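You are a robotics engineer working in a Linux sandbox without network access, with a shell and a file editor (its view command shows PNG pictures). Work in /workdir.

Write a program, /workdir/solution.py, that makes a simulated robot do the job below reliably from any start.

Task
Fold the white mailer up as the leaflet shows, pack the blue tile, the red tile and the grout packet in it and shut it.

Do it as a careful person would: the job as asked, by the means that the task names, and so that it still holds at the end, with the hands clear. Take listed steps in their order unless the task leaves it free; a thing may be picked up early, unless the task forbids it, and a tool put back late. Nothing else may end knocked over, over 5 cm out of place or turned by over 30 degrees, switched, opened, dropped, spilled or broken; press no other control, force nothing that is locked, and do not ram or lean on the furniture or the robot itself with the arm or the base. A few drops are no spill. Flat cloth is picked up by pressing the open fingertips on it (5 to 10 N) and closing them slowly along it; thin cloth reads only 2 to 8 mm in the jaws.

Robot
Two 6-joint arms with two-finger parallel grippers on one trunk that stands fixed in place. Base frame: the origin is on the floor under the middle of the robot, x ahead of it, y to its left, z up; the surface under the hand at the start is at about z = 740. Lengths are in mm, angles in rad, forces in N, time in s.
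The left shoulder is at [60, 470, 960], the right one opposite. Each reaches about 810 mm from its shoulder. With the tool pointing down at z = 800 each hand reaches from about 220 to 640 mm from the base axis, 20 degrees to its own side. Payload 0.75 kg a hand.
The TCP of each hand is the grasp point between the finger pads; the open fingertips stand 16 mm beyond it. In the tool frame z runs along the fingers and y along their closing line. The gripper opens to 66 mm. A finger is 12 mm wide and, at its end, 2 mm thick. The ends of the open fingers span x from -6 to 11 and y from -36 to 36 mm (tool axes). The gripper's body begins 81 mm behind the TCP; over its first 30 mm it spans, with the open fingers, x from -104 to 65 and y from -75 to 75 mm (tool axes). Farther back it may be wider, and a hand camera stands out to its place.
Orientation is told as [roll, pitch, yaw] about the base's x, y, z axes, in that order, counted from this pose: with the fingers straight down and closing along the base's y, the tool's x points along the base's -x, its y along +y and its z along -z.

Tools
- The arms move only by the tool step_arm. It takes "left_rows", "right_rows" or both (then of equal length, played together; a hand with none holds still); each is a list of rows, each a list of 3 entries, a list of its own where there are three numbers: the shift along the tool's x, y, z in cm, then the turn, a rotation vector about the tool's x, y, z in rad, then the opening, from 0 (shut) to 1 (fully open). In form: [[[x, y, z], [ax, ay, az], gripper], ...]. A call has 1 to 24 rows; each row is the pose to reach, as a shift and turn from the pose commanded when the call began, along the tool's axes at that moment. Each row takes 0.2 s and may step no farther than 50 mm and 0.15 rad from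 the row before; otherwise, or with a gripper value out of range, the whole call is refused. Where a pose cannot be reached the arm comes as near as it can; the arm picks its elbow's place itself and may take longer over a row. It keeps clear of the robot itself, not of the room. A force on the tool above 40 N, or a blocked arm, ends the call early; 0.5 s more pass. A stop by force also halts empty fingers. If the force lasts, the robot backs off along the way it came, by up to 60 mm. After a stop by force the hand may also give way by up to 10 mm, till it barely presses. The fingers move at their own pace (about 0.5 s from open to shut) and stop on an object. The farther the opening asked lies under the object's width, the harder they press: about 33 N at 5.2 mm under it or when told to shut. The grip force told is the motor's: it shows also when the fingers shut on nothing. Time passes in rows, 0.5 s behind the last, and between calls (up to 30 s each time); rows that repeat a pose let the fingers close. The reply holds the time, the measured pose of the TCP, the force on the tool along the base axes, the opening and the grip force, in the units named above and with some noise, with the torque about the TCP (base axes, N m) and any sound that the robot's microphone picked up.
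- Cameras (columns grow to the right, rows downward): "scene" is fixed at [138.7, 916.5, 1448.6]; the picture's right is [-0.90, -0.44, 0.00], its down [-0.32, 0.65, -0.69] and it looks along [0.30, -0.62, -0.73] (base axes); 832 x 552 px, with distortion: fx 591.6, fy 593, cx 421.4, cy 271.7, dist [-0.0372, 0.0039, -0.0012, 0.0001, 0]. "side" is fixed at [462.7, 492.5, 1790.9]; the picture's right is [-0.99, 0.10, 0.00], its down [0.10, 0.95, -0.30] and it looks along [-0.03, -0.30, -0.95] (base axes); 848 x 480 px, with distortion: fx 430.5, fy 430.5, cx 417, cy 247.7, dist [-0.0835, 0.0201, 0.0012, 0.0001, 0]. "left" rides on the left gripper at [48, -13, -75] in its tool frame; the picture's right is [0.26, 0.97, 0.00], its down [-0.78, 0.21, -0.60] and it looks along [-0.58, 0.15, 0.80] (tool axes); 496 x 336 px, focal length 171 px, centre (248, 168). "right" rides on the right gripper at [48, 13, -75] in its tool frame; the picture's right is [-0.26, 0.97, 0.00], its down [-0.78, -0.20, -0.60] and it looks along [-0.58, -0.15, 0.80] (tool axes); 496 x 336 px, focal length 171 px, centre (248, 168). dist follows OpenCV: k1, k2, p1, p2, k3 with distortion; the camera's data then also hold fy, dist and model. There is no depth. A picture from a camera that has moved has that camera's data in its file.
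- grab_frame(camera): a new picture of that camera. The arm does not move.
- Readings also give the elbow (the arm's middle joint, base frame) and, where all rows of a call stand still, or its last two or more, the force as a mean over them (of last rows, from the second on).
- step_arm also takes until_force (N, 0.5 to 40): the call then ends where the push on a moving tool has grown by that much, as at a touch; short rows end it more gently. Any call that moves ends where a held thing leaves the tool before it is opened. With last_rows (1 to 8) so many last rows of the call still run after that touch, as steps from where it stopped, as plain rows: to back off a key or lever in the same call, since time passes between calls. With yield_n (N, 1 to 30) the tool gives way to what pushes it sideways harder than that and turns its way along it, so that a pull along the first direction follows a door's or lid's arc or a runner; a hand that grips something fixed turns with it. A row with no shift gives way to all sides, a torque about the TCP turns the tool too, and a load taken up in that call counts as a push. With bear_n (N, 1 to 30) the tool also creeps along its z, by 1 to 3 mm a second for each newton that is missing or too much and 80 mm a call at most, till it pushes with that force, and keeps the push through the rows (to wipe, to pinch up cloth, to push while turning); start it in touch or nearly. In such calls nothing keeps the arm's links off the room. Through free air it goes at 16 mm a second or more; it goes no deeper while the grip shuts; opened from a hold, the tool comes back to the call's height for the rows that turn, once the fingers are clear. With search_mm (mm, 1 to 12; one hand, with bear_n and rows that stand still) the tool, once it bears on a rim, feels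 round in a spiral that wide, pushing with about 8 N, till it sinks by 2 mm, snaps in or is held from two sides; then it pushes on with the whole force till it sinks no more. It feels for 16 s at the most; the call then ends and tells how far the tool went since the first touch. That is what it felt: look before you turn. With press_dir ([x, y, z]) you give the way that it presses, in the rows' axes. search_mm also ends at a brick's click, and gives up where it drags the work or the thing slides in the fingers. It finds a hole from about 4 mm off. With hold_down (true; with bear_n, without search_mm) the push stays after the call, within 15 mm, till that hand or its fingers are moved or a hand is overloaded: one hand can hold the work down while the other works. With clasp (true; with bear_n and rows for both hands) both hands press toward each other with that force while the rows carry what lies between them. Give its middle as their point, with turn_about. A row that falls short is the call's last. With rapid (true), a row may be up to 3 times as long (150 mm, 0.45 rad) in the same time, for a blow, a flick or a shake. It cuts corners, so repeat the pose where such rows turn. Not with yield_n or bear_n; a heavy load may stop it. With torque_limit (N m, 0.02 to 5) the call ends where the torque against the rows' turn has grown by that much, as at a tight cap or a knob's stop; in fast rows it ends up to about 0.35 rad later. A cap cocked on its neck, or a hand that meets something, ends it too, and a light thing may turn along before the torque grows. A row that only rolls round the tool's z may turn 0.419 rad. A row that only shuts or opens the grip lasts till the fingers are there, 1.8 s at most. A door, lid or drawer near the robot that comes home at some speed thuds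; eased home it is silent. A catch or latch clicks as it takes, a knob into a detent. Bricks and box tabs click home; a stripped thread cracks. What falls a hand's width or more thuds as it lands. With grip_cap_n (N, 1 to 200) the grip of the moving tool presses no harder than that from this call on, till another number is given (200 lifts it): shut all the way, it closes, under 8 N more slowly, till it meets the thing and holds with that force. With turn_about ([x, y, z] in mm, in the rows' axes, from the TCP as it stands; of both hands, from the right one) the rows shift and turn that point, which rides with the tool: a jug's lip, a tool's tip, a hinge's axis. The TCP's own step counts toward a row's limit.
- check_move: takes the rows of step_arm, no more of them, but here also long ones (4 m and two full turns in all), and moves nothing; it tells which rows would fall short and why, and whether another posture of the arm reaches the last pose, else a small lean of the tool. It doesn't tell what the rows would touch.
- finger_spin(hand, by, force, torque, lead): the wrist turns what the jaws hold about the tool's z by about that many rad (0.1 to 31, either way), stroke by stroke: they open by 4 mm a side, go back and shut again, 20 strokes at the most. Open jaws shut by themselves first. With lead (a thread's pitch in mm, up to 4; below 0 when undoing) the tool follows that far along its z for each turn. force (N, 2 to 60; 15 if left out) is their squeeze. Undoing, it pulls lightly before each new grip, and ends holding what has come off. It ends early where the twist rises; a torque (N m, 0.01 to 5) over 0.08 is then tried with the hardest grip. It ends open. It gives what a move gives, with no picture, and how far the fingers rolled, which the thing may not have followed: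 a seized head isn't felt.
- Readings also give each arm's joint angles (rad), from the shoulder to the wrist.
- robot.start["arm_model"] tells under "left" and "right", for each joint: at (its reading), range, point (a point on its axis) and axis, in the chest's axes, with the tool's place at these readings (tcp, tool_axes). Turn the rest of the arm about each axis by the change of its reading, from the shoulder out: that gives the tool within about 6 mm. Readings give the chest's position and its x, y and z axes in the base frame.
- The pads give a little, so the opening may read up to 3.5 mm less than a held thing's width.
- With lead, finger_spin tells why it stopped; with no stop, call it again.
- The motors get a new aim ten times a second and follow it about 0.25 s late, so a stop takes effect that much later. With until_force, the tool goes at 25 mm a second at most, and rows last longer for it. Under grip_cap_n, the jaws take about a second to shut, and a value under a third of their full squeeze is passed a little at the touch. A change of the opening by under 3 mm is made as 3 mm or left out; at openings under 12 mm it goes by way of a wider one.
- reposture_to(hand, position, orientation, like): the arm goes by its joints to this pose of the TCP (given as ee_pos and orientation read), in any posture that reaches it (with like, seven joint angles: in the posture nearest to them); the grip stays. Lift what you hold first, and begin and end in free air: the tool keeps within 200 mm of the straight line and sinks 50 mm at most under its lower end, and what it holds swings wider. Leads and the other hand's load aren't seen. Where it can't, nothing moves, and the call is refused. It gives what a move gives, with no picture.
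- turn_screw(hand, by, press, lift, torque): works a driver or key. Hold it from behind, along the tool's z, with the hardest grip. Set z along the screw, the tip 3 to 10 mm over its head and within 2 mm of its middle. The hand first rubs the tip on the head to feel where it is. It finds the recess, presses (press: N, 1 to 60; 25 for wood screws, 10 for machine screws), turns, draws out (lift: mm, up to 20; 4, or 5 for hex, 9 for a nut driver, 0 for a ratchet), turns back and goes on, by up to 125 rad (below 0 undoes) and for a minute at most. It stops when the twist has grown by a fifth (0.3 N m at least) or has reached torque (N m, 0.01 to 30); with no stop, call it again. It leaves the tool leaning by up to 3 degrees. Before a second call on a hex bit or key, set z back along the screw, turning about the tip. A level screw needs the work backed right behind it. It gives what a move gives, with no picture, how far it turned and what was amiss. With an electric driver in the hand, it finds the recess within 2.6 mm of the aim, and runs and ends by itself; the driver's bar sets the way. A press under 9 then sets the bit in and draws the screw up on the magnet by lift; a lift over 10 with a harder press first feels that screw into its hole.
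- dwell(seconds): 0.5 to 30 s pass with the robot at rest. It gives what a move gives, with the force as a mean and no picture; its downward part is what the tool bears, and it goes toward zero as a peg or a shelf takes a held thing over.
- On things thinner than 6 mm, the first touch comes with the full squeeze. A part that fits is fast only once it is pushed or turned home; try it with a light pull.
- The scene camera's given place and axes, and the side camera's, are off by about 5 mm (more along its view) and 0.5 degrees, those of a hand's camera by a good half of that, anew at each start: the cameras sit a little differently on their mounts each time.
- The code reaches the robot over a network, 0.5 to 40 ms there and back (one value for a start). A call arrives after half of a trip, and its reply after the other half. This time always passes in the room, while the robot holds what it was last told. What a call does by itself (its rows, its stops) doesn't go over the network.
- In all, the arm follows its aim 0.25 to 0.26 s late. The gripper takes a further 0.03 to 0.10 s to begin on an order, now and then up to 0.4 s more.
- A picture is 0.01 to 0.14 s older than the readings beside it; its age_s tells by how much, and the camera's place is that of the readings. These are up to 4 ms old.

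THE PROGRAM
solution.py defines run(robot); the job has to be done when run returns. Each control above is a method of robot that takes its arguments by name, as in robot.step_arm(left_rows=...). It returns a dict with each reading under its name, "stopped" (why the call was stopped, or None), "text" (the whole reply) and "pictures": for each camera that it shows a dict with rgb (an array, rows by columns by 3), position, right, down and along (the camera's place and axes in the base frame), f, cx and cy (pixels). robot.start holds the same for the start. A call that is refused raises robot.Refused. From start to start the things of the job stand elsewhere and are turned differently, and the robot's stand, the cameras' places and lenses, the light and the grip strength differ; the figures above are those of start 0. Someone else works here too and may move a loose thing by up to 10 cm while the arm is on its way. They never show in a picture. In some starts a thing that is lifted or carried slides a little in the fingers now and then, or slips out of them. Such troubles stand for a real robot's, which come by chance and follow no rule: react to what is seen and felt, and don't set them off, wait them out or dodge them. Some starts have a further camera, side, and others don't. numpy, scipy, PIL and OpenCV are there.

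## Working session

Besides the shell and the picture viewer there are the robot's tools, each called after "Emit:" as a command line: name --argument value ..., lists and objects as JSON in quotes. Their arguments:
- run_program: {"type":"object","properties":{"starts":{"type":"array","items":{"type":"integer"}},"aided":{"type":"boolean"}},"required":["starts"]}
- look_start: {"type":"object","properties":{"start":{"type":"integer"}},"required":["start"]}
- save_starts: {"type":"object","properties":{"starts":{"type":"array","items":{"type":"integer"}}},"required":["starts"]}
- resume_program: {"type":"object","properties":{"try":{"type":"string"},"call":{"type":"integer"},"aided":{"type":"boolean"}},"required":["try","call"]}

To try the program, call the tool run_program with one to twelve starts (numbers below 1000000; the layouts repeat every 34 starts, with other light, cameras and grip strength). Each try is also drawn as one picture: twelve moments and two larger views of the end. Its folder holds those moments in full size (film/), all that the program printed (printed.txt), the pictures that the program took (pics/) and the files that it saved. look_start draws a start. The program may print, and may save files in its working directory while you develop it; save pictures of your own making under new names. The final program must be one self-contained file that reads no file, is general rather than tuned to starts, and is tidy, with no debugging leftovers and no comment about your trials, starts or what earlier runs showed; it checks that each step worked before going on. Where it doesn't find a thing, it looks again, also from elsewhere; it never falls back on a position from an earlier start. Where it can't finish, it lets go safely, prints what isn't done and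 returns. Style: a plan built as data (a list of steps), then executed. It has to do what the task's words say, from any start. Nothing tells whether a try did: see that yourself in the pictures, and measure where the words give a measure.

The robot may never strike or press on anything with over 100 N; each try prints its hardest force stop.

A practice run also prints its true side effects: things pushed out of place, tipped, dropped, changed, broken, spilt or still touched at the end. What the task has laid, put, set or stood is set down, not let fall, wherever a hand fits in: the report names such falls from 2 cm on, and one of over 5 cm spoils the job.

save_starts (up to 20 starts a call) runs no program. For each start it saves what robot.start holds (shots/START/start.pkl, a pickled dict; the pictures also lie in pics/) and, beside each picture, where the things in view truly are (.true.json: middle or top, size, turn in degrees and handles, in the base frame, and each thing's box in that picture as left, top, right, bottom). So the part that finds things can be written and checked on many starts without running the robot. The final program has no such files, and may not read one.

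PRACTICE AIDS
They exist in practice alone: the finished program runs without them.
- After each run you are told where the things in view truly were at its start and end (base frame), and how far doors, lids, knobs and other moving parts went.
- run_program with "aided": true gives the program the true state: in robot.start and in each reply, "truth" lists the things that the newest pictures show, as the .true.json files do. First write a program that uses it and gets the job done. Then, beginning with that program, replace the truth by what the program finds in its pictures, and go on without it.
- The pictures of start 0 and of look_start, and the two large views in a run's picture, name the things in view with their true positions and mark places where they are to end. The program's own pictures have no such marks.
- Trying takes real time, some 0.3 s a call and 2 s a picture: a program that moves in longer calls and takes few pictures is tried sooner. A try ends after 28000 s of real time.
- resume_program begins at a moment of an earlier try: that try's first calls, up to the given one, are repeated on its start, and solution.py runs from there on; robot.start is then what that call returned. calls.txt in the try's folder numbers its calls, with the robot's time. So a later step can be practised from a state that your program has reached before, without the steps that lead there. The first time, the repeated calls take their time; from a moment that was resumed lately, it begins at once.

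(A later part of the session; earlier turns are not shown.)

View /workdir/runs/003_start1/film.png

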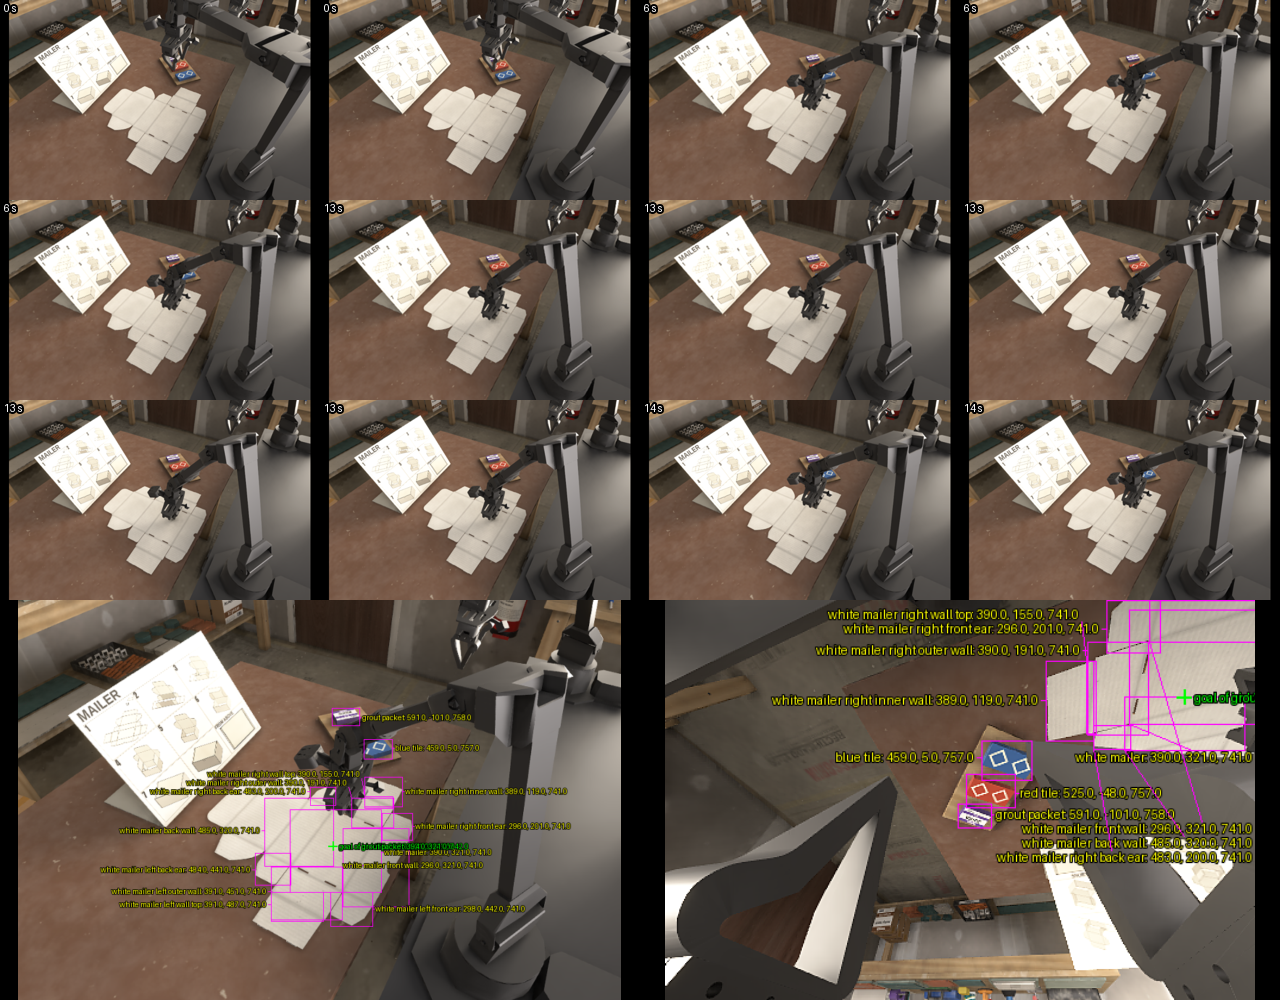

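```bash
cd /workdir
cat > dev/lib.py <<'E'
import numpy as np, pickle, cv2, os
from scipy.spatial.transform import Rotation as Rot
np.set_printoptions(precision=1,suppress=True,linewidth=200)
D=np.pi/180
R0=np.diag([-1.,1,-1])
TIP=np.array([3.,0,16])
def rv(v): return Rot.from_rotvec(v).as_matrix()
def logr(R): return Rot.from_matrix(R).as_rotvec()
def Rx(a): return rv([a,0,0])
def Ry(a): return rv([0,a,0])
def Rz(a): return rv([0,0,a])
def T(R=None,p=(0,0,0)):
    M=np.eye(4)
    if R is not None: M[:3,:3]=R
    M[:3,3]=p; return M
def inv(M): return T(M[:3,:3].T,-M[:3,:3].T@M[:3,3])
def ap(M,p): return np.asarray(p,float)@M[:3,:3].T+M[:3,3]
def unit(v): v=np.asarray(v,float); return v/np.linalg.norm(v)
def rpy2R(o): return Rot.from_euler('xyz',o).as_matrix()@R0
def R2rpy(R): return Rot.from_matrix(R@R0).as_euler('xyz')
def tipT(R,p,tip=TIP): return T(R,np.asarray(p,float)-R@np.asarray(tip,float))
def axes(z,y):
    z=unit(z); y=np.asarray(y,float); y=unit(y-z*(y@z)); return np.c_[np.cross(y,z),y,z]
SH={'left':np.array([60.,470,960]),'right':np.array([60.,-470,960])}
SG={'left':np.array([-1,1,1,-1,1,-1.]),'right':np.ones(6)}
LO=np.array([-3.054,-1.815,0.035,-3.054,-1.8326,-3.054]);HI=np.array([3.054,1.2217,3.1067,3.054,2.199,3.054])
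L1=305.85;A1=0.19595;L2=300.;L3=199.74
def qof(r,h): return np.delete(np.array(r[h+'_joint angles']),2)*SG[h]
def fk(h,q,full=False):
    R1=Rz(q[0]); e=SH[h]+R1@Ry(q[1]+A1)@[0,0,L1]; R3=R1@Ry(q[1]+q[2]); w=e+R3@[0,0,L2]
    R4=R3@Rz(q[3]); R5=R4@Ry(q[4]); R=R5@Rz(q[5]); M=T(R,w+R@[0,0,L3])
    if full: return M,np.array([SH[h],SH[h],e,w,w,w]),np.array([[0,0,1],R1[:,1],R1[:,1],R3[:,2],R4[:,1],R[:,2]])
    return M
def ik(h,M,flip=False):
    w=ap(M,[0,0,-L3])-SH[h]; q0=np.arctan2(w[1],w[0]); r=np.hypot(w[0],w[1]); d=np.hypot(r,w[2])
    if d>L1+L2: return None
    a=np.arctan2(r,w[2])-np.arccos((L1**2+d*d-L2**2)/(2*L1*d)); b=np.pi-np.arccos((L1**2+L2**2-d*d)/(2*L1*L2))
    q1=a-A1;q2=b+A1; W=(Rz(q0)@Ry(q1+q2)).T@M[:3,:3]
    s=-1 if flip else 1
    return np.array([q0,q1,q2,np.arctan2(s*W[1,2],s*W[0,2]),s*np.arccos(np.clip(W[2,2],-1,1)),np.arctan2(s*W[2,1],-s*W[2,0])])
def jac(h,q,pt=TIP):
    M,P,A=fk(h,q,True); p=ap(M,pt); return np.vstack([np.cross(A,p-P).T,A.T])
def lerp(A,B,t,pt=(0,0,0)):
    R=A[:3,:3]@rv(t*logr(A[:3,:3].T@B[:3,:3])); return tipT(R,(1-t)*ap(A,pt)+t*ap(B,pt),pt)
SHORT={'front wall':'F','back wall':'B','right front ear':'eRF','left front ear':'eLF','right back ear':'eRB','left back ear':'eLB','right outer wall':'oR','left outer wall':'oL','right wall top':'tR','left wall top':'tL','right inner wall':'iR','left inner wall':'iL','lid':'lid','left lid wing':'wL','right lid wing':'wR','tuck flap':'tuck'}
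class Bot:
    def __init__(s,robot,state=None):
        s.rb=robot; s.r=robot.start; s.n=0; s.log=[]; s.th={}; s.f=open('log.txt','w')
        s.note(s.r)
        if state:
            st=pickle.load(open(state[0]+'/states.pkl','rb')); s.n=state[1]; s.C,s.g,s.r=st[s.n]; s.states={k:v for k,v in st.items() if k<=s.n}
        else:
            s.C={h:T(R0,np.array(s.r[h+'_ee_pos'])+[0,0,4]) for h in SH}; s.g={h:1. for h in SH}; s.states={}
    def p(s,*a): print(*a,file=s.f,flush=True)
    def note(s,r):
        s.fresh={t['name']:t for t in r.get('truth',[])}; s.th.update(s.fresh)
    def call(s,name,**k):
        s.n+=1
        r=getattr(s.rb,name)(**k); s.note(r)
        if 'left_ee_pos' in r: s.r=r
        if r.get('stopped'): s.p('STOPPED',s.n,r['stopped'])
        for l in r['text'].split('\n'):
            if not l.startswith(('left_','right_','chest','time_s','taken','left joints','right joints','stopped')): s.p('  >',s.n,l)
        return r
    def keep(s):
        s.states[s.n]=({h:s.C[h].copy() for h in SH},dict(s.g),{k:v for k,v in s.r.items() if k not in('pictures','text')})
    def done(s):
        pickle.dump(s.states,open('states.pkl','wb')); pickle.dump(s.log,open('log.pkl','wb'))
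    def M(s,h): return T(rpy2R(s.r[h+'_orientation']),s.r[h+'_ee_pos'])
    def tip(s,h): return ap(s.M(h),TIP)
    def repo(s,h,M,**k):
        s.call('reposture_to',hand=h,position=list(map(float,M[:3,3])),orientation=list(map(float,R2rpy(M[:3,:3]))),**k); s.C[h]=M.copy(); s.keep()
    def rows(s,paths,**k):
        n=max(len(v) for v in paths.values()); paths={h:v+[v[-1]]*(n-len(v)) for h,v in paths.items()}
        for i in range(0,n,24):
            a={}
            for h,v in paths.items():
                a[h+'_rows']=[]
                for M,g in v[i:i+24]:
                    X=inv(s.C[h])@M; a[h+'_rows'].append([list(map(float,X[:3,3]/10)),list(map(float,logr(X[:3,:3]))),float(g)])
            r=s.call('step_arm',**a,**k)
            for h,v in paths.items():
                M,s.g[h]=v[i:i+24][-1]; s.C[h]=M.copy() if not r['stopped'] else s.M(h)
            s.keep()
            if r['stopped']: break
        return r
    def path(s,h,Ms,g=None,v=30,w=0.14):
        if isinstance(Ms,np.ndarray): Ms=[Ms]
        out=[];A=s.C[h]; g=s.g[h] if g is None else g/66
        for B in Ms:
            if isinstance(B,tuple): B,g=B[0],B[1]/66
            n=int(np.ceil(max(np.linalg.norm(B[:3,3]-A[:3,3])/v,np.linalg.norm(logr(A[:3,:3].T@B[:3,:3]))/w,1e-3)))
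            out+=[(lerp(A,B,(i+1)/n,TIP),g) for i in range(n)]; A=B
        return out
    def go(s,h,Ms,g=None,v=30,w=0.14,hold=0,**k):
        p=s.path(h,Ms,g,v,w); return s.rows({h:p+[p[-1]]*hold},**k)
    def grip(s,h,g,**k): return s.go(h,s.C[h],g,**k)
    def pic(s,cam,tag=''):
        r=s.call('grab_frame',camera=cam); p=r['pictures'][cam]; s.keep()
        s.log.append(dict(n=s.n,tag=tag,cam=cam,pic=p,r={k:v for k,v in s.r.items() if k not in('pictures','text')},C={h:s.C[h].copy() for h in SH},th=dict(s.th),fresh=list(s.fresh))); return p
    def box(s):
        m=s.th['white mailer']; return T(Rz(m['yaw']*D),[m['centre'][0],m['centre'][1],740])
    def ang(s): return {SHORT[n[13:]]:t['now'] for n,t in s.fresh.items() if n[13:] in SHORT}
    def st(s,tag,h='left'):
        m=s.th['white mailer']
        s.p(s.n,tag,'cmd',ap(s.C[h],TIP),'d',s.tip(h)-ap(s.C[h],TIP),'F',np.array(s.r[h+'_wrist_force']),'g',s.r[h+'_gripper_width'],'| box',*[int(x) for x in m['centre']],int(m['yaw']),m['tilt'],' '.join(f'{k}={v:.0f}' for k,v in sorted(s.ang().items()) if abs(v)>.5))
E
cat > solution.py <<'E'
import sys, traceback
sys.path.insert(0, '/workdir/dev')
def run(robot):
    import exp
    exp.run(robot)
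E
cat > dev/exp.py <<'E'
from lib import *
def run(robot):
    b=Bot(robot); rng=np.random.default_rng(1)
    B=b.box()
    b.repo('right',T(R0,[300,-350,1000]))
    b.repo('left',T(R0,[380,300,950]))
    for i in range(36):
        while 1:
            p=ap(B,[rng.uniform(-200,150),rng.uniform(-50,250),rng.choice([25,40,60,100,160])])
            R=rv([rng.uniform(-.5,.5),rng.uniform(-.6,.2),0])@Rz(rng.uniform(-2,2))@R0
            M=tipT(R,p); q=ik('left',M)
            if q is not None and (q>LO+.15).all() and (q<HI-.15).all() and q[4]>.4 and abs(q[3])<1.3 and ap(M,[0,0,-150])[0]<B[0,3]+220 and ap(M,[0,0,-100])[0]>300: break
        b.go('left',M,g=[66,0,30][i%3],hold=2); b.st(i); b.pic('left')
    b.go('left',T(R0,[350,560,1050]),g=66); b.pic('scene'); b.pic('side')
    b.done()
E
python3 -c "
import sys; sys.path.insert(0,'dev')
from lib import *
np.set_printoptions(precision=3)
d=pickle.load(open('shots/3/start.pkl','rb'))
for h in SH:
    q=qof(d,h); M=fk(h,q); print(q,ik(h,M),M[:3,3],d[h+'_ee_pos'],R2rpy(M[:3,:3]),d[h+'_orientation'])
for s in range(5):
  d=pickle.load(open(f'shots/{s}/start.pkl','rb'))
  for h in SH:
    p=d['pictures'][h]; X=inv(T(rpy2R(d[h+'_orientation']),d[h+'_ee_pos']))@T(np.c_[p['right'],p['down'],p['along']],p['position']); print(h,X[:3,3],X[:3,0],X[:3,2])
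"
```

```text
[-0.908  0.3    1.417 -0.002  1.44  -0.902] [-0.908  0.3    1.417 -0.002  1.44  -0.902] [329.979 123.494 985.579] [330.3, 123.7, 985.9] [ 0.011  0.011 -0.006] [0.011, 0.01, -0.003]
[0.744 0.276 1.517 0.    1.363 0.738] [ 0.744  0.276  1.517 -0.     1.363  0.738] [ 375.491 -179.606  966.582] [375.5, -180.3, 966.7] [-0.01   0.011  0.006] [-0.01, 0.01, 0.004]
left [ 47.823 -13.033 -73.518] [0.255 0.967 0.002] [-0.576  0.15   0.803]
right [ 47.865  12.896 -74.594] [-0.256  0.967  0.001] [-0.577 -0.154  0.802]
left [ 48.008 -13.025 -73.802] [0.257 0.966 0.001] [-0.578  0.153  0.801]
right [ 47.683  12.894 -74.868] [-0.255  0.967  0.   ] [-0.578 -0.153  0.802]
left [ 47.815 -12.329 -73.94 ] [ 0.255  0.967 -0.   ] [-0.576  0.152  0.803]
right [ 48.524  13.264 -74.661] [-0.257  0.966 -0.   ] [-0.577 -0.153  0.803]
left [ 47.798 -12.632 -73.669] [ 0.255  0.967 -0.001] [-0.577  0.153  0.802]
right [ 47.992  13.542 -74.763] [-0.257  0.966 -0.001] [-0.576 -0.153  0.803]
left [ 48.022 -13.058 -73.733] [ 0.255  0.967 -0.   ] [-0.576  0.152  0.803]
right [ 47.679  12.542 -74.483] [-0.257  0.966  0.002] [-0.576 -0.155  0.803]
```

Emit:
run_program --starts '[1]' --aided true

```text
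start 1: the program ran to its end; ended at 114 s after 77 calls; force stops 0; side effects: none; picture: runs/004_start1/film.png
truly, at the start (base frame, mm): white mailer middle [390.0, 321.0, 741.0], turned -90.0 degrees; blue tile middle [459.0, 5.0, 757.0], turned -127.0 degrees; white mailer inside top [394.0, 321.0, 742.0], turned -90.0 degrees; red tile middle [525.0, -48.0, 757.0], turned -127.0 degrees; grout packet middle [591.0, -101.0, 758.0], turned -132.0 degrees; white mailer front wall middle [296.0, 321.0, 741.0], turned to 0.0 degrees (shut 90.0, open 0.0); white mailer right outer wall middle [390.0, 191.0, 741.0], turned to 0.0 degrees (shut 90.0, open 0.0); white mailer back wall middle [486.0, 320.0, 741.0], turned to -0.0 degrees (shut 90.0, open 0.0); white mailer right front ear middle [296.0, 201.0, 741.0], turned to -0.0 degrees (shut 90.0, open 0.0); white mailer right back ear middle [483.0, 200.0, 741.0], turned to 0.0 degrees (shut 90.0, open 0.0); white mailer right wall top middle [390.0, 155.0, 741.0], turned to 0.0 degrees (shut 90.0, open 0.0); white mailer left outer wall middle [391.0, 451.0, 741.0], turned to -0.0 degrees (shut 90.0, open 0.0); white mailer right inner wall middle [389.0, 119.0, 741.0], turned to 0.0 degrees (shut 90.0, open 0.0); white mailer left front ear middle [298.0, 442.0, 741.0], turned to -0.0 degrees (shut 90.0, open 0.0); white mailer left back ear middle [485.0, 441.0, 741.0], turned to 0.0 degrees (shut 90.0, open 0.0); white mailer lid middle [579.0, 320.0, 741.0], turned to 0.0 degrees (shut 90.0, open 0.0)
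truly, at the end (base frame, mm): white mailer middle [390.0, 317.0, 741.0], turned -91.0 degrees; blue tile middle [459.0, 5.0, 757.0], turned -127.0 degrees; white mailer inside top [394.0, 317.0, 742.0], turned -91.0 degrees; red tile middle [525.0, -48.0, 757.0], turned -127.0 degrees; grout packet middle [591.0, -101.0, 758.0], turned -132.0 degrees; white mailer left inner wall middle [393.0, 519.0, 741.0], turned to 0.0 degrees (shut 90.0, open 0.0); white mailer left wall top middle [393.0, 483.0, 741.0], turned to 0.0 degrees (shut 90.0, open 0.0); white mailer left outer wall middle [392.0, 447.0, 741.0], turned to -0.0 degrees (shut 90.0, open 0.0); white mailer left front ear middle [299.0, 439.0, 741.0], turned to 0.0 degrees (shut 90.0, open 0.0); white mailer left back ear middle [485.0, 436.0, 741.0], turned to 0.1 degrees (shut 90.0, open 0.0); white mailer front wall middle [295.0, 318.0, 741.0], turned to 0.0 degrees (shut 90.0, open 0.0); white mailer left lid wing middle [582.0, 427.0, 741.0], turned to 0.1 degrees (shut 90.0, open 0.0); white mailer back wall middle [485.0, 315.0, 741.0], turned to -0.0 degrees (shut 90.0, open 0.0)
truly, parts that move: white mailer front wall turns from 90 (shut) to 0 (open) degrees: 0 at the start, 0 to 0 on the way, 0 at the end; white mailer right outer wall turns from 90 (shut) to 0 (open) degrees: 0 at the start, 0 to 0 on the way, -0 at the end; white mailer back wall turns from 90 (shut) to 0 (open) degrees: -0 at the start, -0 to -0 on the way, -0 at the end; white mailer right front ear turns from 90 (shut) to 0 (open) degrees: -0 at the start, -0 to -0 on the way, 0 at the end; white mailer right back ear turns from 90 (shut) to 0 (open) degrees: 0 at the start, 0 to 0 on the way, 0 at the end; white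 mailer right wall top turns from 90 (shut) to 0 (open) degrees: 0 at the start, 0 to 0 on the way, 0 at the end; white mailer left outer wall turns from 90 (shut) to 0 (open) degrees: -0 at the start, -0 to -0 on the way, -0 at the end; white mailer right inner wall turns from 90 (shut) to 0 (open) degrees: 0 at the start, 0 to 0 on the way, 0 at the end
```

```bash
cd /workdir; head -14 runs/004_start1/log.txt; cat > dev/sheet.py <<'E'
import sys,glob,pickle,cv2,numpy as np
# sheet.py [run] [cols] [scale] [idx list]
run=sys.argv[1] if len(sys.argv)>1 and sys.argv[1]!='-' else sorted(glob.glob('/workdir/runs/*'))[-1]
if run.isdigit(): run=glob.glob(f'/workdir/runs/{int(run):03d}_*')[0]
cols=int(sys.argv[2]) if len(sys.argv)>2 else 4; sc=float(sys.argv[3]) if len(sys.argv)>3 else .8
L=pickle.load(open(run+'/log.pkl','rb'))
if len(sys.argv)>4: L=[L[i] for i in eval(sys.argv[4]) if i<len(L)]
ims=[]
for e in L:
    im=cv2.resize(e['pic']['rgb'][:,:,::-1],(int(496*sc),int(336*sc)),interpolation=cv2.INTER_AREA if sc<1 else cv2.INTER_CUBIC)
    cv2.putText(im,f"{e['n']} {e['tag']}",(4,16),0,.55,(0,255,255),2); ims.append(im)
ims+=[ims[0]*0]*(-len(ims)%cols)
cv2.imwrite('/workdir/view/sheet.png',np.vstack([np.hstack(ims[i:i+cols]) for i in range(0,len(ims),cols)]))
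E
python3 dev/sheet.py - 4 .9 "range(12)"
```

```text
3 0 cmd [625.1 341.9 765. ] d [-4.8 -3.  -3.2] F [-11.8   3.7   8.8] g 65.6 | box 400 321 741 -90 0 
5 1 cmd [462.8 231.3 765. ] d [ -4.    4.3 -14.4] F [ 5.6 -5.4 -5.7] g 0.0 | box 390 317 741 -91 0 
7 2 cmd [438.9 332.6 800. ] d [ -8.2   1.9 -12.7] F [ 0.  -0.2 -6.7] g 29.9 | box 390 317 741 -91 0 
9 3 cmd [401.  379.9 840. ] d [ -7.2   1.1 -11.1] F [ 1.2 -0.7 -5.9] g 66.0 | box 390 317 741 -91 0 
11 4 cmd [634.2 351.2 840. ] d [-4.3  0.5 -9.6] F [-16.    6.    1.1] g 0.0 | box 390 317 741 -91 0 
13 5 cmd [631.  464.8 900. ] d [ -4.    0.2 -19.7] F [14.5  0.3 -2.7] g 29.9 | box 390 317 741 -91 0 
15 6 cmd [523.9 249.2 840. ] d [-4.   0.9 -4.8] F [-7.6  2.1  2.1] g 66.0 | box 390 317 741 -91 0 
17 7 cmd [532.4 499.2 900. ] d [ -3.2   0.3 -14.9] F [ 8.6 -0.6 -2.1] g 0.0 | box 390 317 741 -91 0 
19 8 cmd [492.8 227.  840. ] d [-4.7  2.  -6.9] F [-7.1  5.8  1.4] g 29.9 | box 390 317 741 -91 0 
21 9 cmd [576.1 281.8 800. ] d [-4.9  0.8 -8.2] F [-13.1   3.4   1.9] g 66.0 | box 390 317 741 -91 0 
23 10 cmd [596.6 492.5 840. ] d [ -6.    0.  -19.2] F [14.2 -1.9 -3.6] g 0.0 | box 390 317 741 -91 0 
25 11 cmd [533.7 518.5 900. ] d [ -5.1   0.1 -18.5] F [ 1.5  0.  -6.5] g 29.9 | box 390 317 741 -91 0 
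27 12 cmd [531.8 445.7 900. ] d [ -2.4   1.2 -13.1] F [ 8.7 -2.9 -2.1] g 66.0 | box 390 317 741 -91 0 
29 13 cmd [466.8 207.8 900. ] d [-4.5  3.5 -6.3] F [-4.4  3.8  1.8] g 0.0 | box 390 317 741 -91 0 
```

View /workdir/view/sheet.png

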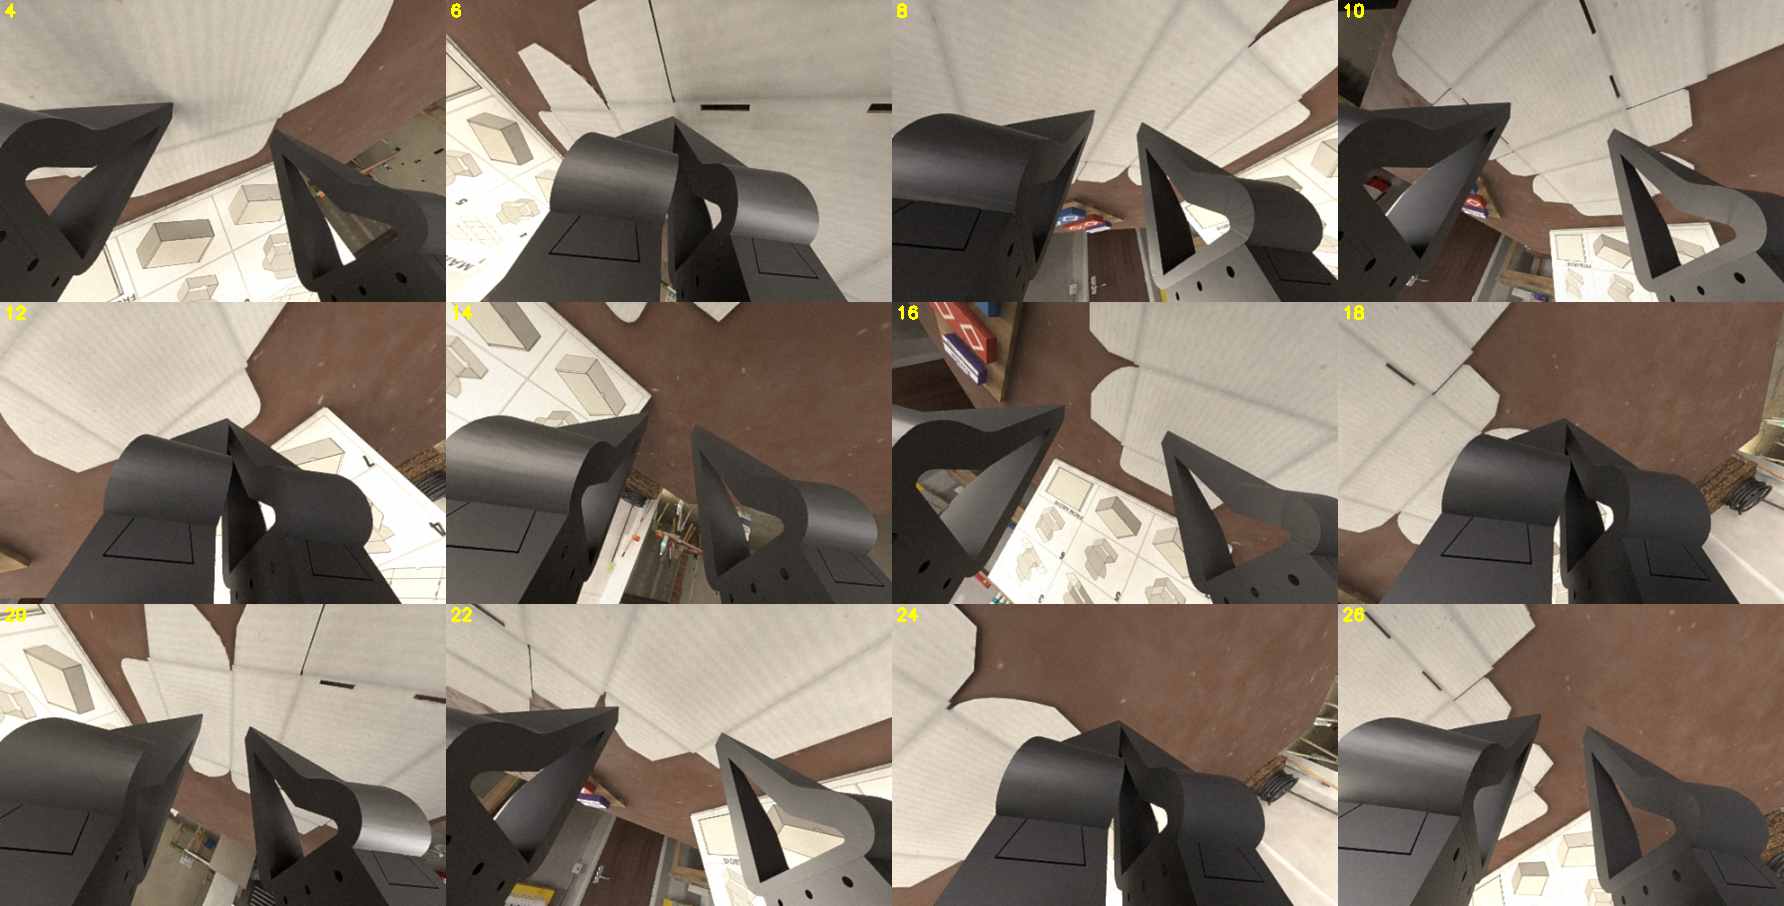

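```bash
cd /workdir; cat >> dev/lib.py <<'E'
def camT(p): 
    U,_,V=np.linalg.svd(np.c_[p['right'],p['down'],p['along']]); return T(U@V,p['position'])
def proj(p,X,C=None):
    C=camT(p) if C is None else C
    c=(np.asarray(X,float)-C[:3,3])@C[:3,:3]; z=np.maximum(c[...,2],1e-3); x=c[...,0]/z;y=c[...,1]/z
    if 'dist' in p:
        k1,k2,p1,p2,k3=p['dist']; r=x*x+y*y; k=1+r*(k1+r*(k2+r*k3)); x,y=x*k+2*p1*x*y+p2*(r+2*x*x),y*k+p1*(r+2*y*y)+2*p2*x*y
    return np.stack([p['cx']+p['f']*x,p['cy']+p.get('fy',p['f'])*y],-1)-.5
def ortho(p,B,ur,vr,res,w=0,C=None):
    u,v=np.meshgrid(np.arange(ur[0],ur[1],res),np.arange(vr[1],vr[0],-res))
    m=proj(p,ap(B,np.stack([u,v,u*0+w],-1)),C).astype(np.float32)
    return cv2.remap(p['rgb'],m[...,0],m[...,1],cv2.INTER_CUBIC)
def truth0(s):
    import json,glob
    th={}
    for f in glob.glob(f'/workdir/shots/{s}/pics/*.true.json'):
        for t in json.load(open(f))['things']: th[t['name']]=t
    return th
def boxof(th):
    m=th['white mailer']; return T(Rz(m['yaw']*D),[m['centre'][0],m['centre'][1],740])
E
cat > dev/t1.py <<'E'
from lib import *
L=pickle.load(open('/workdir/runs/004_start1/log.pkl','rb'))
E=[];Q=[];S=[];qp=None
for e in L[:36]:
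    qc=ik('left',e['C']['left']); qm=ik('left',T(rpy2R(e['r']['left_orientation']),e['r']['left_ee_pos']))
    if qp is not None:
        M,P,A=fk('left',qm,True)
        g=lambda p:np.cross(A,p-P)[:,2]/1000
        E.append(qm-qc);S.append(np.sign(qc-qp));Q.append([g(P[2])*[1,1,0,0,0,0],g(P[3])*[1,1,1,0,0,0],g(ap(M,[0,0,-100]))])
    qp=qc
E=np.array(E)[1:];Q=np.array(Q)[1:];S=np.array(S)[1:]
np.set_printoptions(precision=4)
for j in range(6):
    X=np.c_[Q[:,:,j],S[:,j],np.ones(len(E))]; c=np.linalg.lstsq(X,E[:,j],rcond=1e-6)[0]; print(j,c,np.std(X@c-E[:,j]))
acc=[];ref=None
for s in [5,4,1,0,9,12,13,16,22,24,29,30,27,19,8,18]:
    d=pickle.load(open(f'/workdir/shots/{s}/start.pkl','rb')); B=boxof(truth0(s))
    o=ortho(d['pictures']['scene'],B,(-260,260),(-150,330),1/3,1)[:,:,1].astype(np.float32); o/=np.median(o[900:1100,600:900])
    if ref is None: ref=o
    W=np.eye(2,3,dtype=np.float32)
    for bl in (12,3):
        _,W=cv2.findTransformECC(cv2.GaussianBlur(np.clip(ref,.5,.9),(0,0),bl),cv2.GaussianBlur(np.clip(o,.5,.9),(0,0),bl),W,cv2.MOTION_AFFINE,(3,30,1e-5))
    acc.append((cv2.warpAffine(o,W,o.shape[::-1],flags=cv2.INTER_LINEAR|cv2.WARP_INVERSE_MAP),W))
m=np.median([a for a,_ in acc],0); W=np.mean([w for _,w in acc],0)
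m=cv2.warpAffine(m,W,m.shape[::-1]); np.save('/workdir/dev/blank.npy',m)
im=cv2.cvtColor(np.clip(m*220,0,255).astype(np.uint8),cv2.COLOR_GRAY2BGR)
for u in range(-250,260,50): cv2.line(im,((u+260)*3,0),((u+260)*3,20),(0,255,0)); cv2.putText(im,str(u),((u+260)*3,35),0,.5,(0,255,0))
for v in range(-100,330,50): cv2.line(im,(0,(330-v)*3),(20,(330-v)*3),(0,255,0)); cv2.putText(im,str(v),(22,(330-v)*3),0,.5,(0,255,0))
cv2.imwrite('/workdir/view/a.png',im)
E
cd dev; python3 t1.py
```

```text
0 [ 0.     -0.      0.     -0.0007  0.0005] 0.0016157062373318184
1 [ 0.0435  0.0779 -0.1366 -0.0074 -0.0026] 0.009512276923131098
2 [ 0.      0.0097  0.0455 -0.0032  0.0218] 0.0049559968501739216
3 [ 0.      0.     -0.0829 -0.0011 -0.001 ] 0.003285788865268023
4 [ 0.      0.     -0.1247 -0.0013 -0.0003] 0.004890880903845233
5 [ 0.      0.      0.     -0.0026  0.0011] 0.0033654678271563794
```

View /workdir/view/a.png

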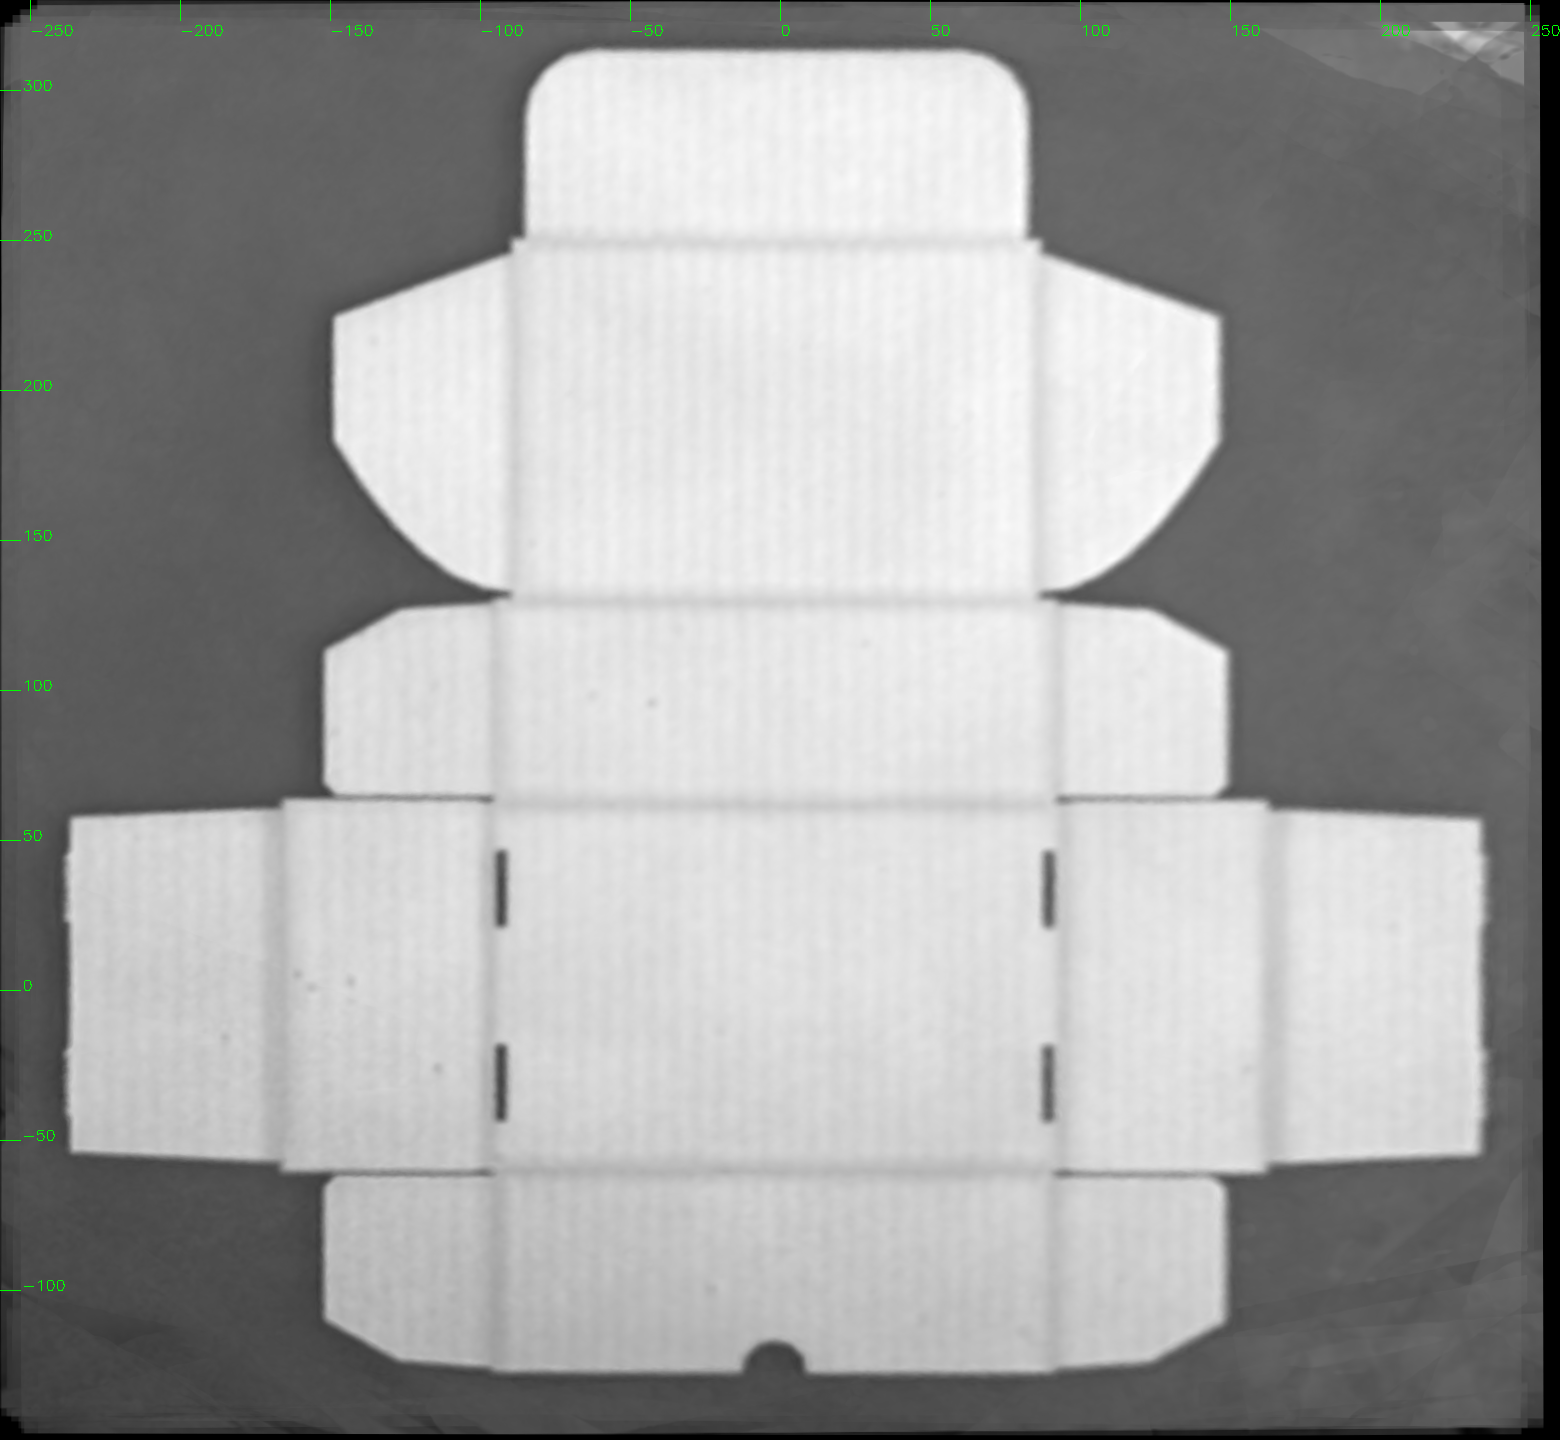

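```bash
cd /workdir; cat >> dev/lib.py <<'E'
KP=np.array([43,265,227,78,37,10.4]); FR=np.array([0,2.0,1.15,0,0,0])
def gtorque(h,q):
    M,P,A=fk(h,q,True); t=np.zeros(6)
    for m,p,n in [(.79,P[1]+.75*(P[2]-P[1]),2),(.73,P[2]+.62*(P[3]-P[2]),3),(.71,ap(M,[-10,0,-90]),6)]:
        t[:n]-=(9.81*m*np.cross(A,p-P)[:,2]/1000)[:n]
    return t
def ff(h,M,F=(0,0,0),pt=TIP):
    q=ik(h,M); assert q is not None,('unreachable',M[:3,3])
    return fk(h,q-.6*gtorque(h,q)/KP+jac(h,q,pt)[:3].T@np.asarray(F,float)/1000/KP)
E
python3 - <<'E'
import re
s=open('/workdir/dev/lib.py').read()
s=s.replace("            r=s.call('step_arm',**a,**k)\n","            r=s.call('step_arm',**a,**k)\n            s.traj.append(({h:v[i:i+24] for h,v in paths.items()},{x:y for x,y in r.items() if x not in('pictures','text')}))\n")
s=s.replace("s.log=[];","s.log=[]; s.traj=[];").replace("pickle.dump(s.log,open('log.pkl','wb'))","pickle.dump(s.log,open('log.pkl','wb')); pickle.dump(s.traj,open('traj.pkl','wb'))")
open('/workdir/dev/lib.py','w').write(s)
E
cat > dev/exp.py <<'E'
from lib import *
def run(robot):
    b=Bot(robot)
    try: main(b)
    finally: b.done()
def main(b):
    b.repo('right',T(R0,[300,-250,1000]))
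    b.repo('left',T(R0,[380,400,950]))
    LF=np.array([3,35,16.])
    for tilt,F,v in [(30,5,4),(45,5,4),(58,5,4),(58,12,4),(45,12,25),(58,8,25)]:
        B=b.box(); R=B[:3,:3]@axes([np.sin(tilt*D),0,-np.cos(tilt*D)],[-1,0,0])
        P=lambda u,w,F=0: ff('left',tipT(R,ap(B,[u,10,w]),LF),(0,0,-F),LF)
        b.go('left',P(-255,40),g=66); b.go('left',P(-255,0,F),v=8); b.st('down')
        b.go('left',P(-218,0,F),v=v); b.pic('left',f'{tilt} {F} {v}'); b.st((tilt,F,v))
        b.go('left',P(-212,15),v=3); b.pic('left',f'{tilt} {F} {v}'); b.st('up')
        b.go('left',[P(-255,15),P(-255,40)])
E
```

```text
(no output)
```

Emit:
run_program --starts '[1]' --aided true

```text
start 1: the program ran to its end; ended at 52 s after 44 calls; force stops 1, the hardest at 40 N; side effects: none; picture: runs/005_start1/film.png
truly, at the start (base frame, mm): white mailer middle [390.0, 321.0, 741.0], turned -90.0 degrees; blue tile middle [459.0, 5.0, 757.0], turned -127.0 degrees; white mailer inside top [394.0, 321.0, 742.0], turned -90.0 degrees; red tile middle [525.0, -48.0, 757.0], turned -127.0 degrees; grout packet middle [591.0, -101.0, 758.0], turned -132.0 degrees; white mailer front wall middle [296.0, 321.0, 741.0], turned to 0.0 degrees (shut 90.0, open 0.0); white mailer right outer wall middle [390.0, 191.0, 741.0], turned to 0.0 degrees (shut 90.0, open 0.0); white mailer back wall middle [486.0, 320.0, 741.0], turned to -0.0 degrees (shut 90.0, open 0.0); white mailer right front ear middle [296.0, 201.0, 741.0], turned to -0.0 degrees (shut 90.0, open 0.0); white mailer right back ear middle [483.0, 200.0, 741.0], turned to 0.0 degrees (shut 90.0, open 0.0); white mailer right wall top middle [390.0, 155.0, 741.0], turned to 0.0 degrees (shut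 90.0, open 0.0); white mailer left outer wall middle [391.0, 451.0, 741.0], turned to -0.0 degrees (shut 90.0, open 0.0); white mailer right inner wall middle [389.0, 119.0, 741.0], turned to 0.0 degrees (shut 90.0, open 0.0); white mailer left front ear middle [298.0, 442.0, 741.0], turned to -0.0 degrees (shut 90.0, open 0.0); white mailer left back ear middle [485.0, 441.0, 741.0], turned to 0.0 degrees (shut 90.0, open 0.0); white mailer lid middle [579.0, 320.0, 741.0], turned to 0.0 degrees (shut 90.0, open 0.0)
truly, at the end (base frame, mm): white mailer middle [364.0, 257.0, 741.0], turned -91.0 degrees; blue tile middle [459.0, 5.0, 757.0], turned -127.0 degrees; white mailer inside top [368.0, 257.0, 742.0], turned -91.0 degrees; red tile middle [525.0, -48.0, 757.0], turned -127.0 degrees; grout packet middle [591.0, -101.0, 758.0], turned -132.0 degrees; white mailer left inner wall middle [369.0, 459.0, 741.0], turned to -0.0 degrees (shut 90.0, open 0.0); white mailer left wall top middle [368.0, 423.0, 741.0], turned to 0.0 degrees (shut 90.0, open 0.0); white mailer left outer wall middle [367.0, 387.0, 741.0], turned to 0.0 degrees (shut 90.0, open 0.0); white mailer left back ear middle [460.0, 375.0, 741.0], turned to 0.0 degrees (shut 90.0, open 0.0); white mailer left front ear middle [273.0, 380.0, 741.0], turned to 0.0 degrees (shut 90.0, open 0.0); white mailer left lid wing middle [557.0, 366.0, 741.0], turned to 0.0 degrees (shut 90.0, open 0.0); white mailer back wall middle [459.0, 255.0, 741.0], turned to -0.0 degrees (shut 90.0, open 0.0); white mailer front wall middle [269.0, 259.0, 741.0], turned to 0.0 degrees (shut 90.0, open 0.0); white mailer lid middle [553.0, 252.0, 741.0], turned to 0.0 degrees (shut 90.0, open 0.0); white mailer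 tuck flap middle [643.0, 250.0, 741.0], turned to 0.0 degrees (shut 90.0, open 0.0); sample board middle [525.0, -48.0, 744.0], turned -129.0 degrees
truly, parts that move: white mailer front wall turns from 90 (shut) to 0 (open) degrees: 0 at the start, 0 to 0 on the way, 0 at the end; white mailer right outer wall turns from 90 (shut) to 0 (open) degrees: 0 at the start, 0 to 0 on the way, 0 at the end; white mailer back wall turns from 90 (shut) to 0 (open) degrees: -0 at the start, -0 to -0 on the way, -0 at the end; white mailer right front ear turns from 90 (shut) to 0 (open) degrees: -0 at the start, -0 to -0 on the way, -0 at the end; white mailer right back ear turns from 90 (shut) to 0 (open) degrees: 0 at the start, 0 to 0 on the way, 0 at the end; white mailer right wall top turns from 90 (shut) to 0 (open) degrees: 0 at the start, 0 to 0 on the way, 0 at the end; white mailer left outer wall turns from 90 (shut) to 0 (open) degrees: -0 at the start, -0 to -0 on the way, 0 at the end; white mailer right inner wall turns from 90 (shut) to 0 (open) degrees: 0 at the start, 0 to 0 on the way, 0 at the end
```

```bash
cd /workdir; cat > last <<'E'
#!/bin/bash
d=$(ls -d /workdir/runs/* | tail -1); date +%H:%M; cat $d/log.txt | cut -c1-220 | tail -${N:-60}; python3 /workdir/dev/sheet.py - "$@"
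E
chmod +x last; ./last 4 .8
```

```text
08:20
4 down cmd [402.5 547.5 759.8] d [-5.5 -2.4 -1. ] F [-6.2 -2.3  9.8] g 65.6 | box 390 321 741 -90 0 
6 (30, 5, 4) cmd [402.5 510.2 759.6] d [-2.5 19.6 -1.3] F [ 0.  12.5  8. ] g 66.0 | box 390 321 741 -90 0 
8 up cmd [403.9 503.7 777.9] d [ -4.   -0.  -10.1] F [ 5.8  0.6 -6.3] g 66.0 | box 391 306 741 -88 0 
11 down cmd [395.6 539.  766.3] d [-5.1 -2.3  0.7] F [-6.6 -2.4 10.3] g 65.3 | box 391 306 741 -88 0 
13 (45, 5, 4) cmd [396.9 501.8 766.1] d [-1.8 24.8  0.7] F [-0.6 13.9 12.8] g 66.0 | box 391 306 741 -88 0 
15 up cmd [397.7 494.4 785.4] d [-3.5 -0.2 -9.3] F [ 5.8  3.7 -8.4] g 66.0 | box 383 293 741 -89 0 
18 down cmd [391.6 532.4 770.5] d [-4.3 -2.4  2. ] F [-8.3 -3.4 13.3] g 64.6 | box 383 293 741 -89 0 
20 (58, 5, 4) cmd [392.2 495.2 770.3] d [-0.2 23.5  2.5] F [ 2.5 10.7  5.9] g 65.3 | box 383 293 741 -89 0 
22 up cmd [392.4 487.5 790.6] d [-3.5 -0.4 -9.2] F [ 6.1  2.8 -8.3] g 66.0 | box 377 280 741 -90 0 
25 down cmd [389.4 521.2 762.9] d [-3.3 -2.2  8.5] F [-10.   -2.2  25.4] g 62.9 | box 377 280 741 -90 0 
27 (58, 12, 4) cmd [389.4 484.2 762.8] d [-1.3 32.9  8.5] F [-7.5 23.5 28.5] g 63.9 | box 377 280 741 -90 0 
29 up cmd [389.8 474.3 790.5] d [-4.2 -0.8 -8.4] F [ 4.5  3.2 -6.1] g 66.0 | box 371 269 741 -91 0 
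32 down cmd [386.8 503.2 760.3] d [-3.4 -0.5  5.8] F [-8.5 -0.8 24. ] g 63.6 | box 371 269 741 -91 0 
34 (45, 12, 25) cmd [386.1 466.1 760.2] d [-0.2 35.4  5.3] F [-7.8 21.2 28.1] g 65.3 | box 371 269 741 -91 0 
36 up cmd [387.5 456.6 785. ] d [-4.6 -0.6 -8.3] F [ 5.2  2.  -7.1] g 66.0 | box 364 257 741 -91 0 
39 down cmd [380.8 496.8 767. ] d [-3.5 -1.7  5. ] F [-8.1 -1.  20.2] g 63.6 | box 364 257 741 -91 0 
41 (58, 8, 25) cmd [380.1 459.6 766.9] d [ 0.4 32.1  5.5] F [-5.  20.9 22.1] g 64.6 | box 364 257 741 -91 0 
STOPPED 42 stopped in row 3 (left hand): the force on the tool passed its limit at 40 N (the readings are from after the stop); the commanded pose is now the measured one
  > 42 stops so far: 1, the hardest at 40 N
43 up cmd [381.7 484.2 772.7] d [0. 0. 0.] F [-3.3 -4.   2. ] g 66.0 | box 364 257 741 -91 0 
  > 44 stops so far: 1, the hardest at 40 N
```

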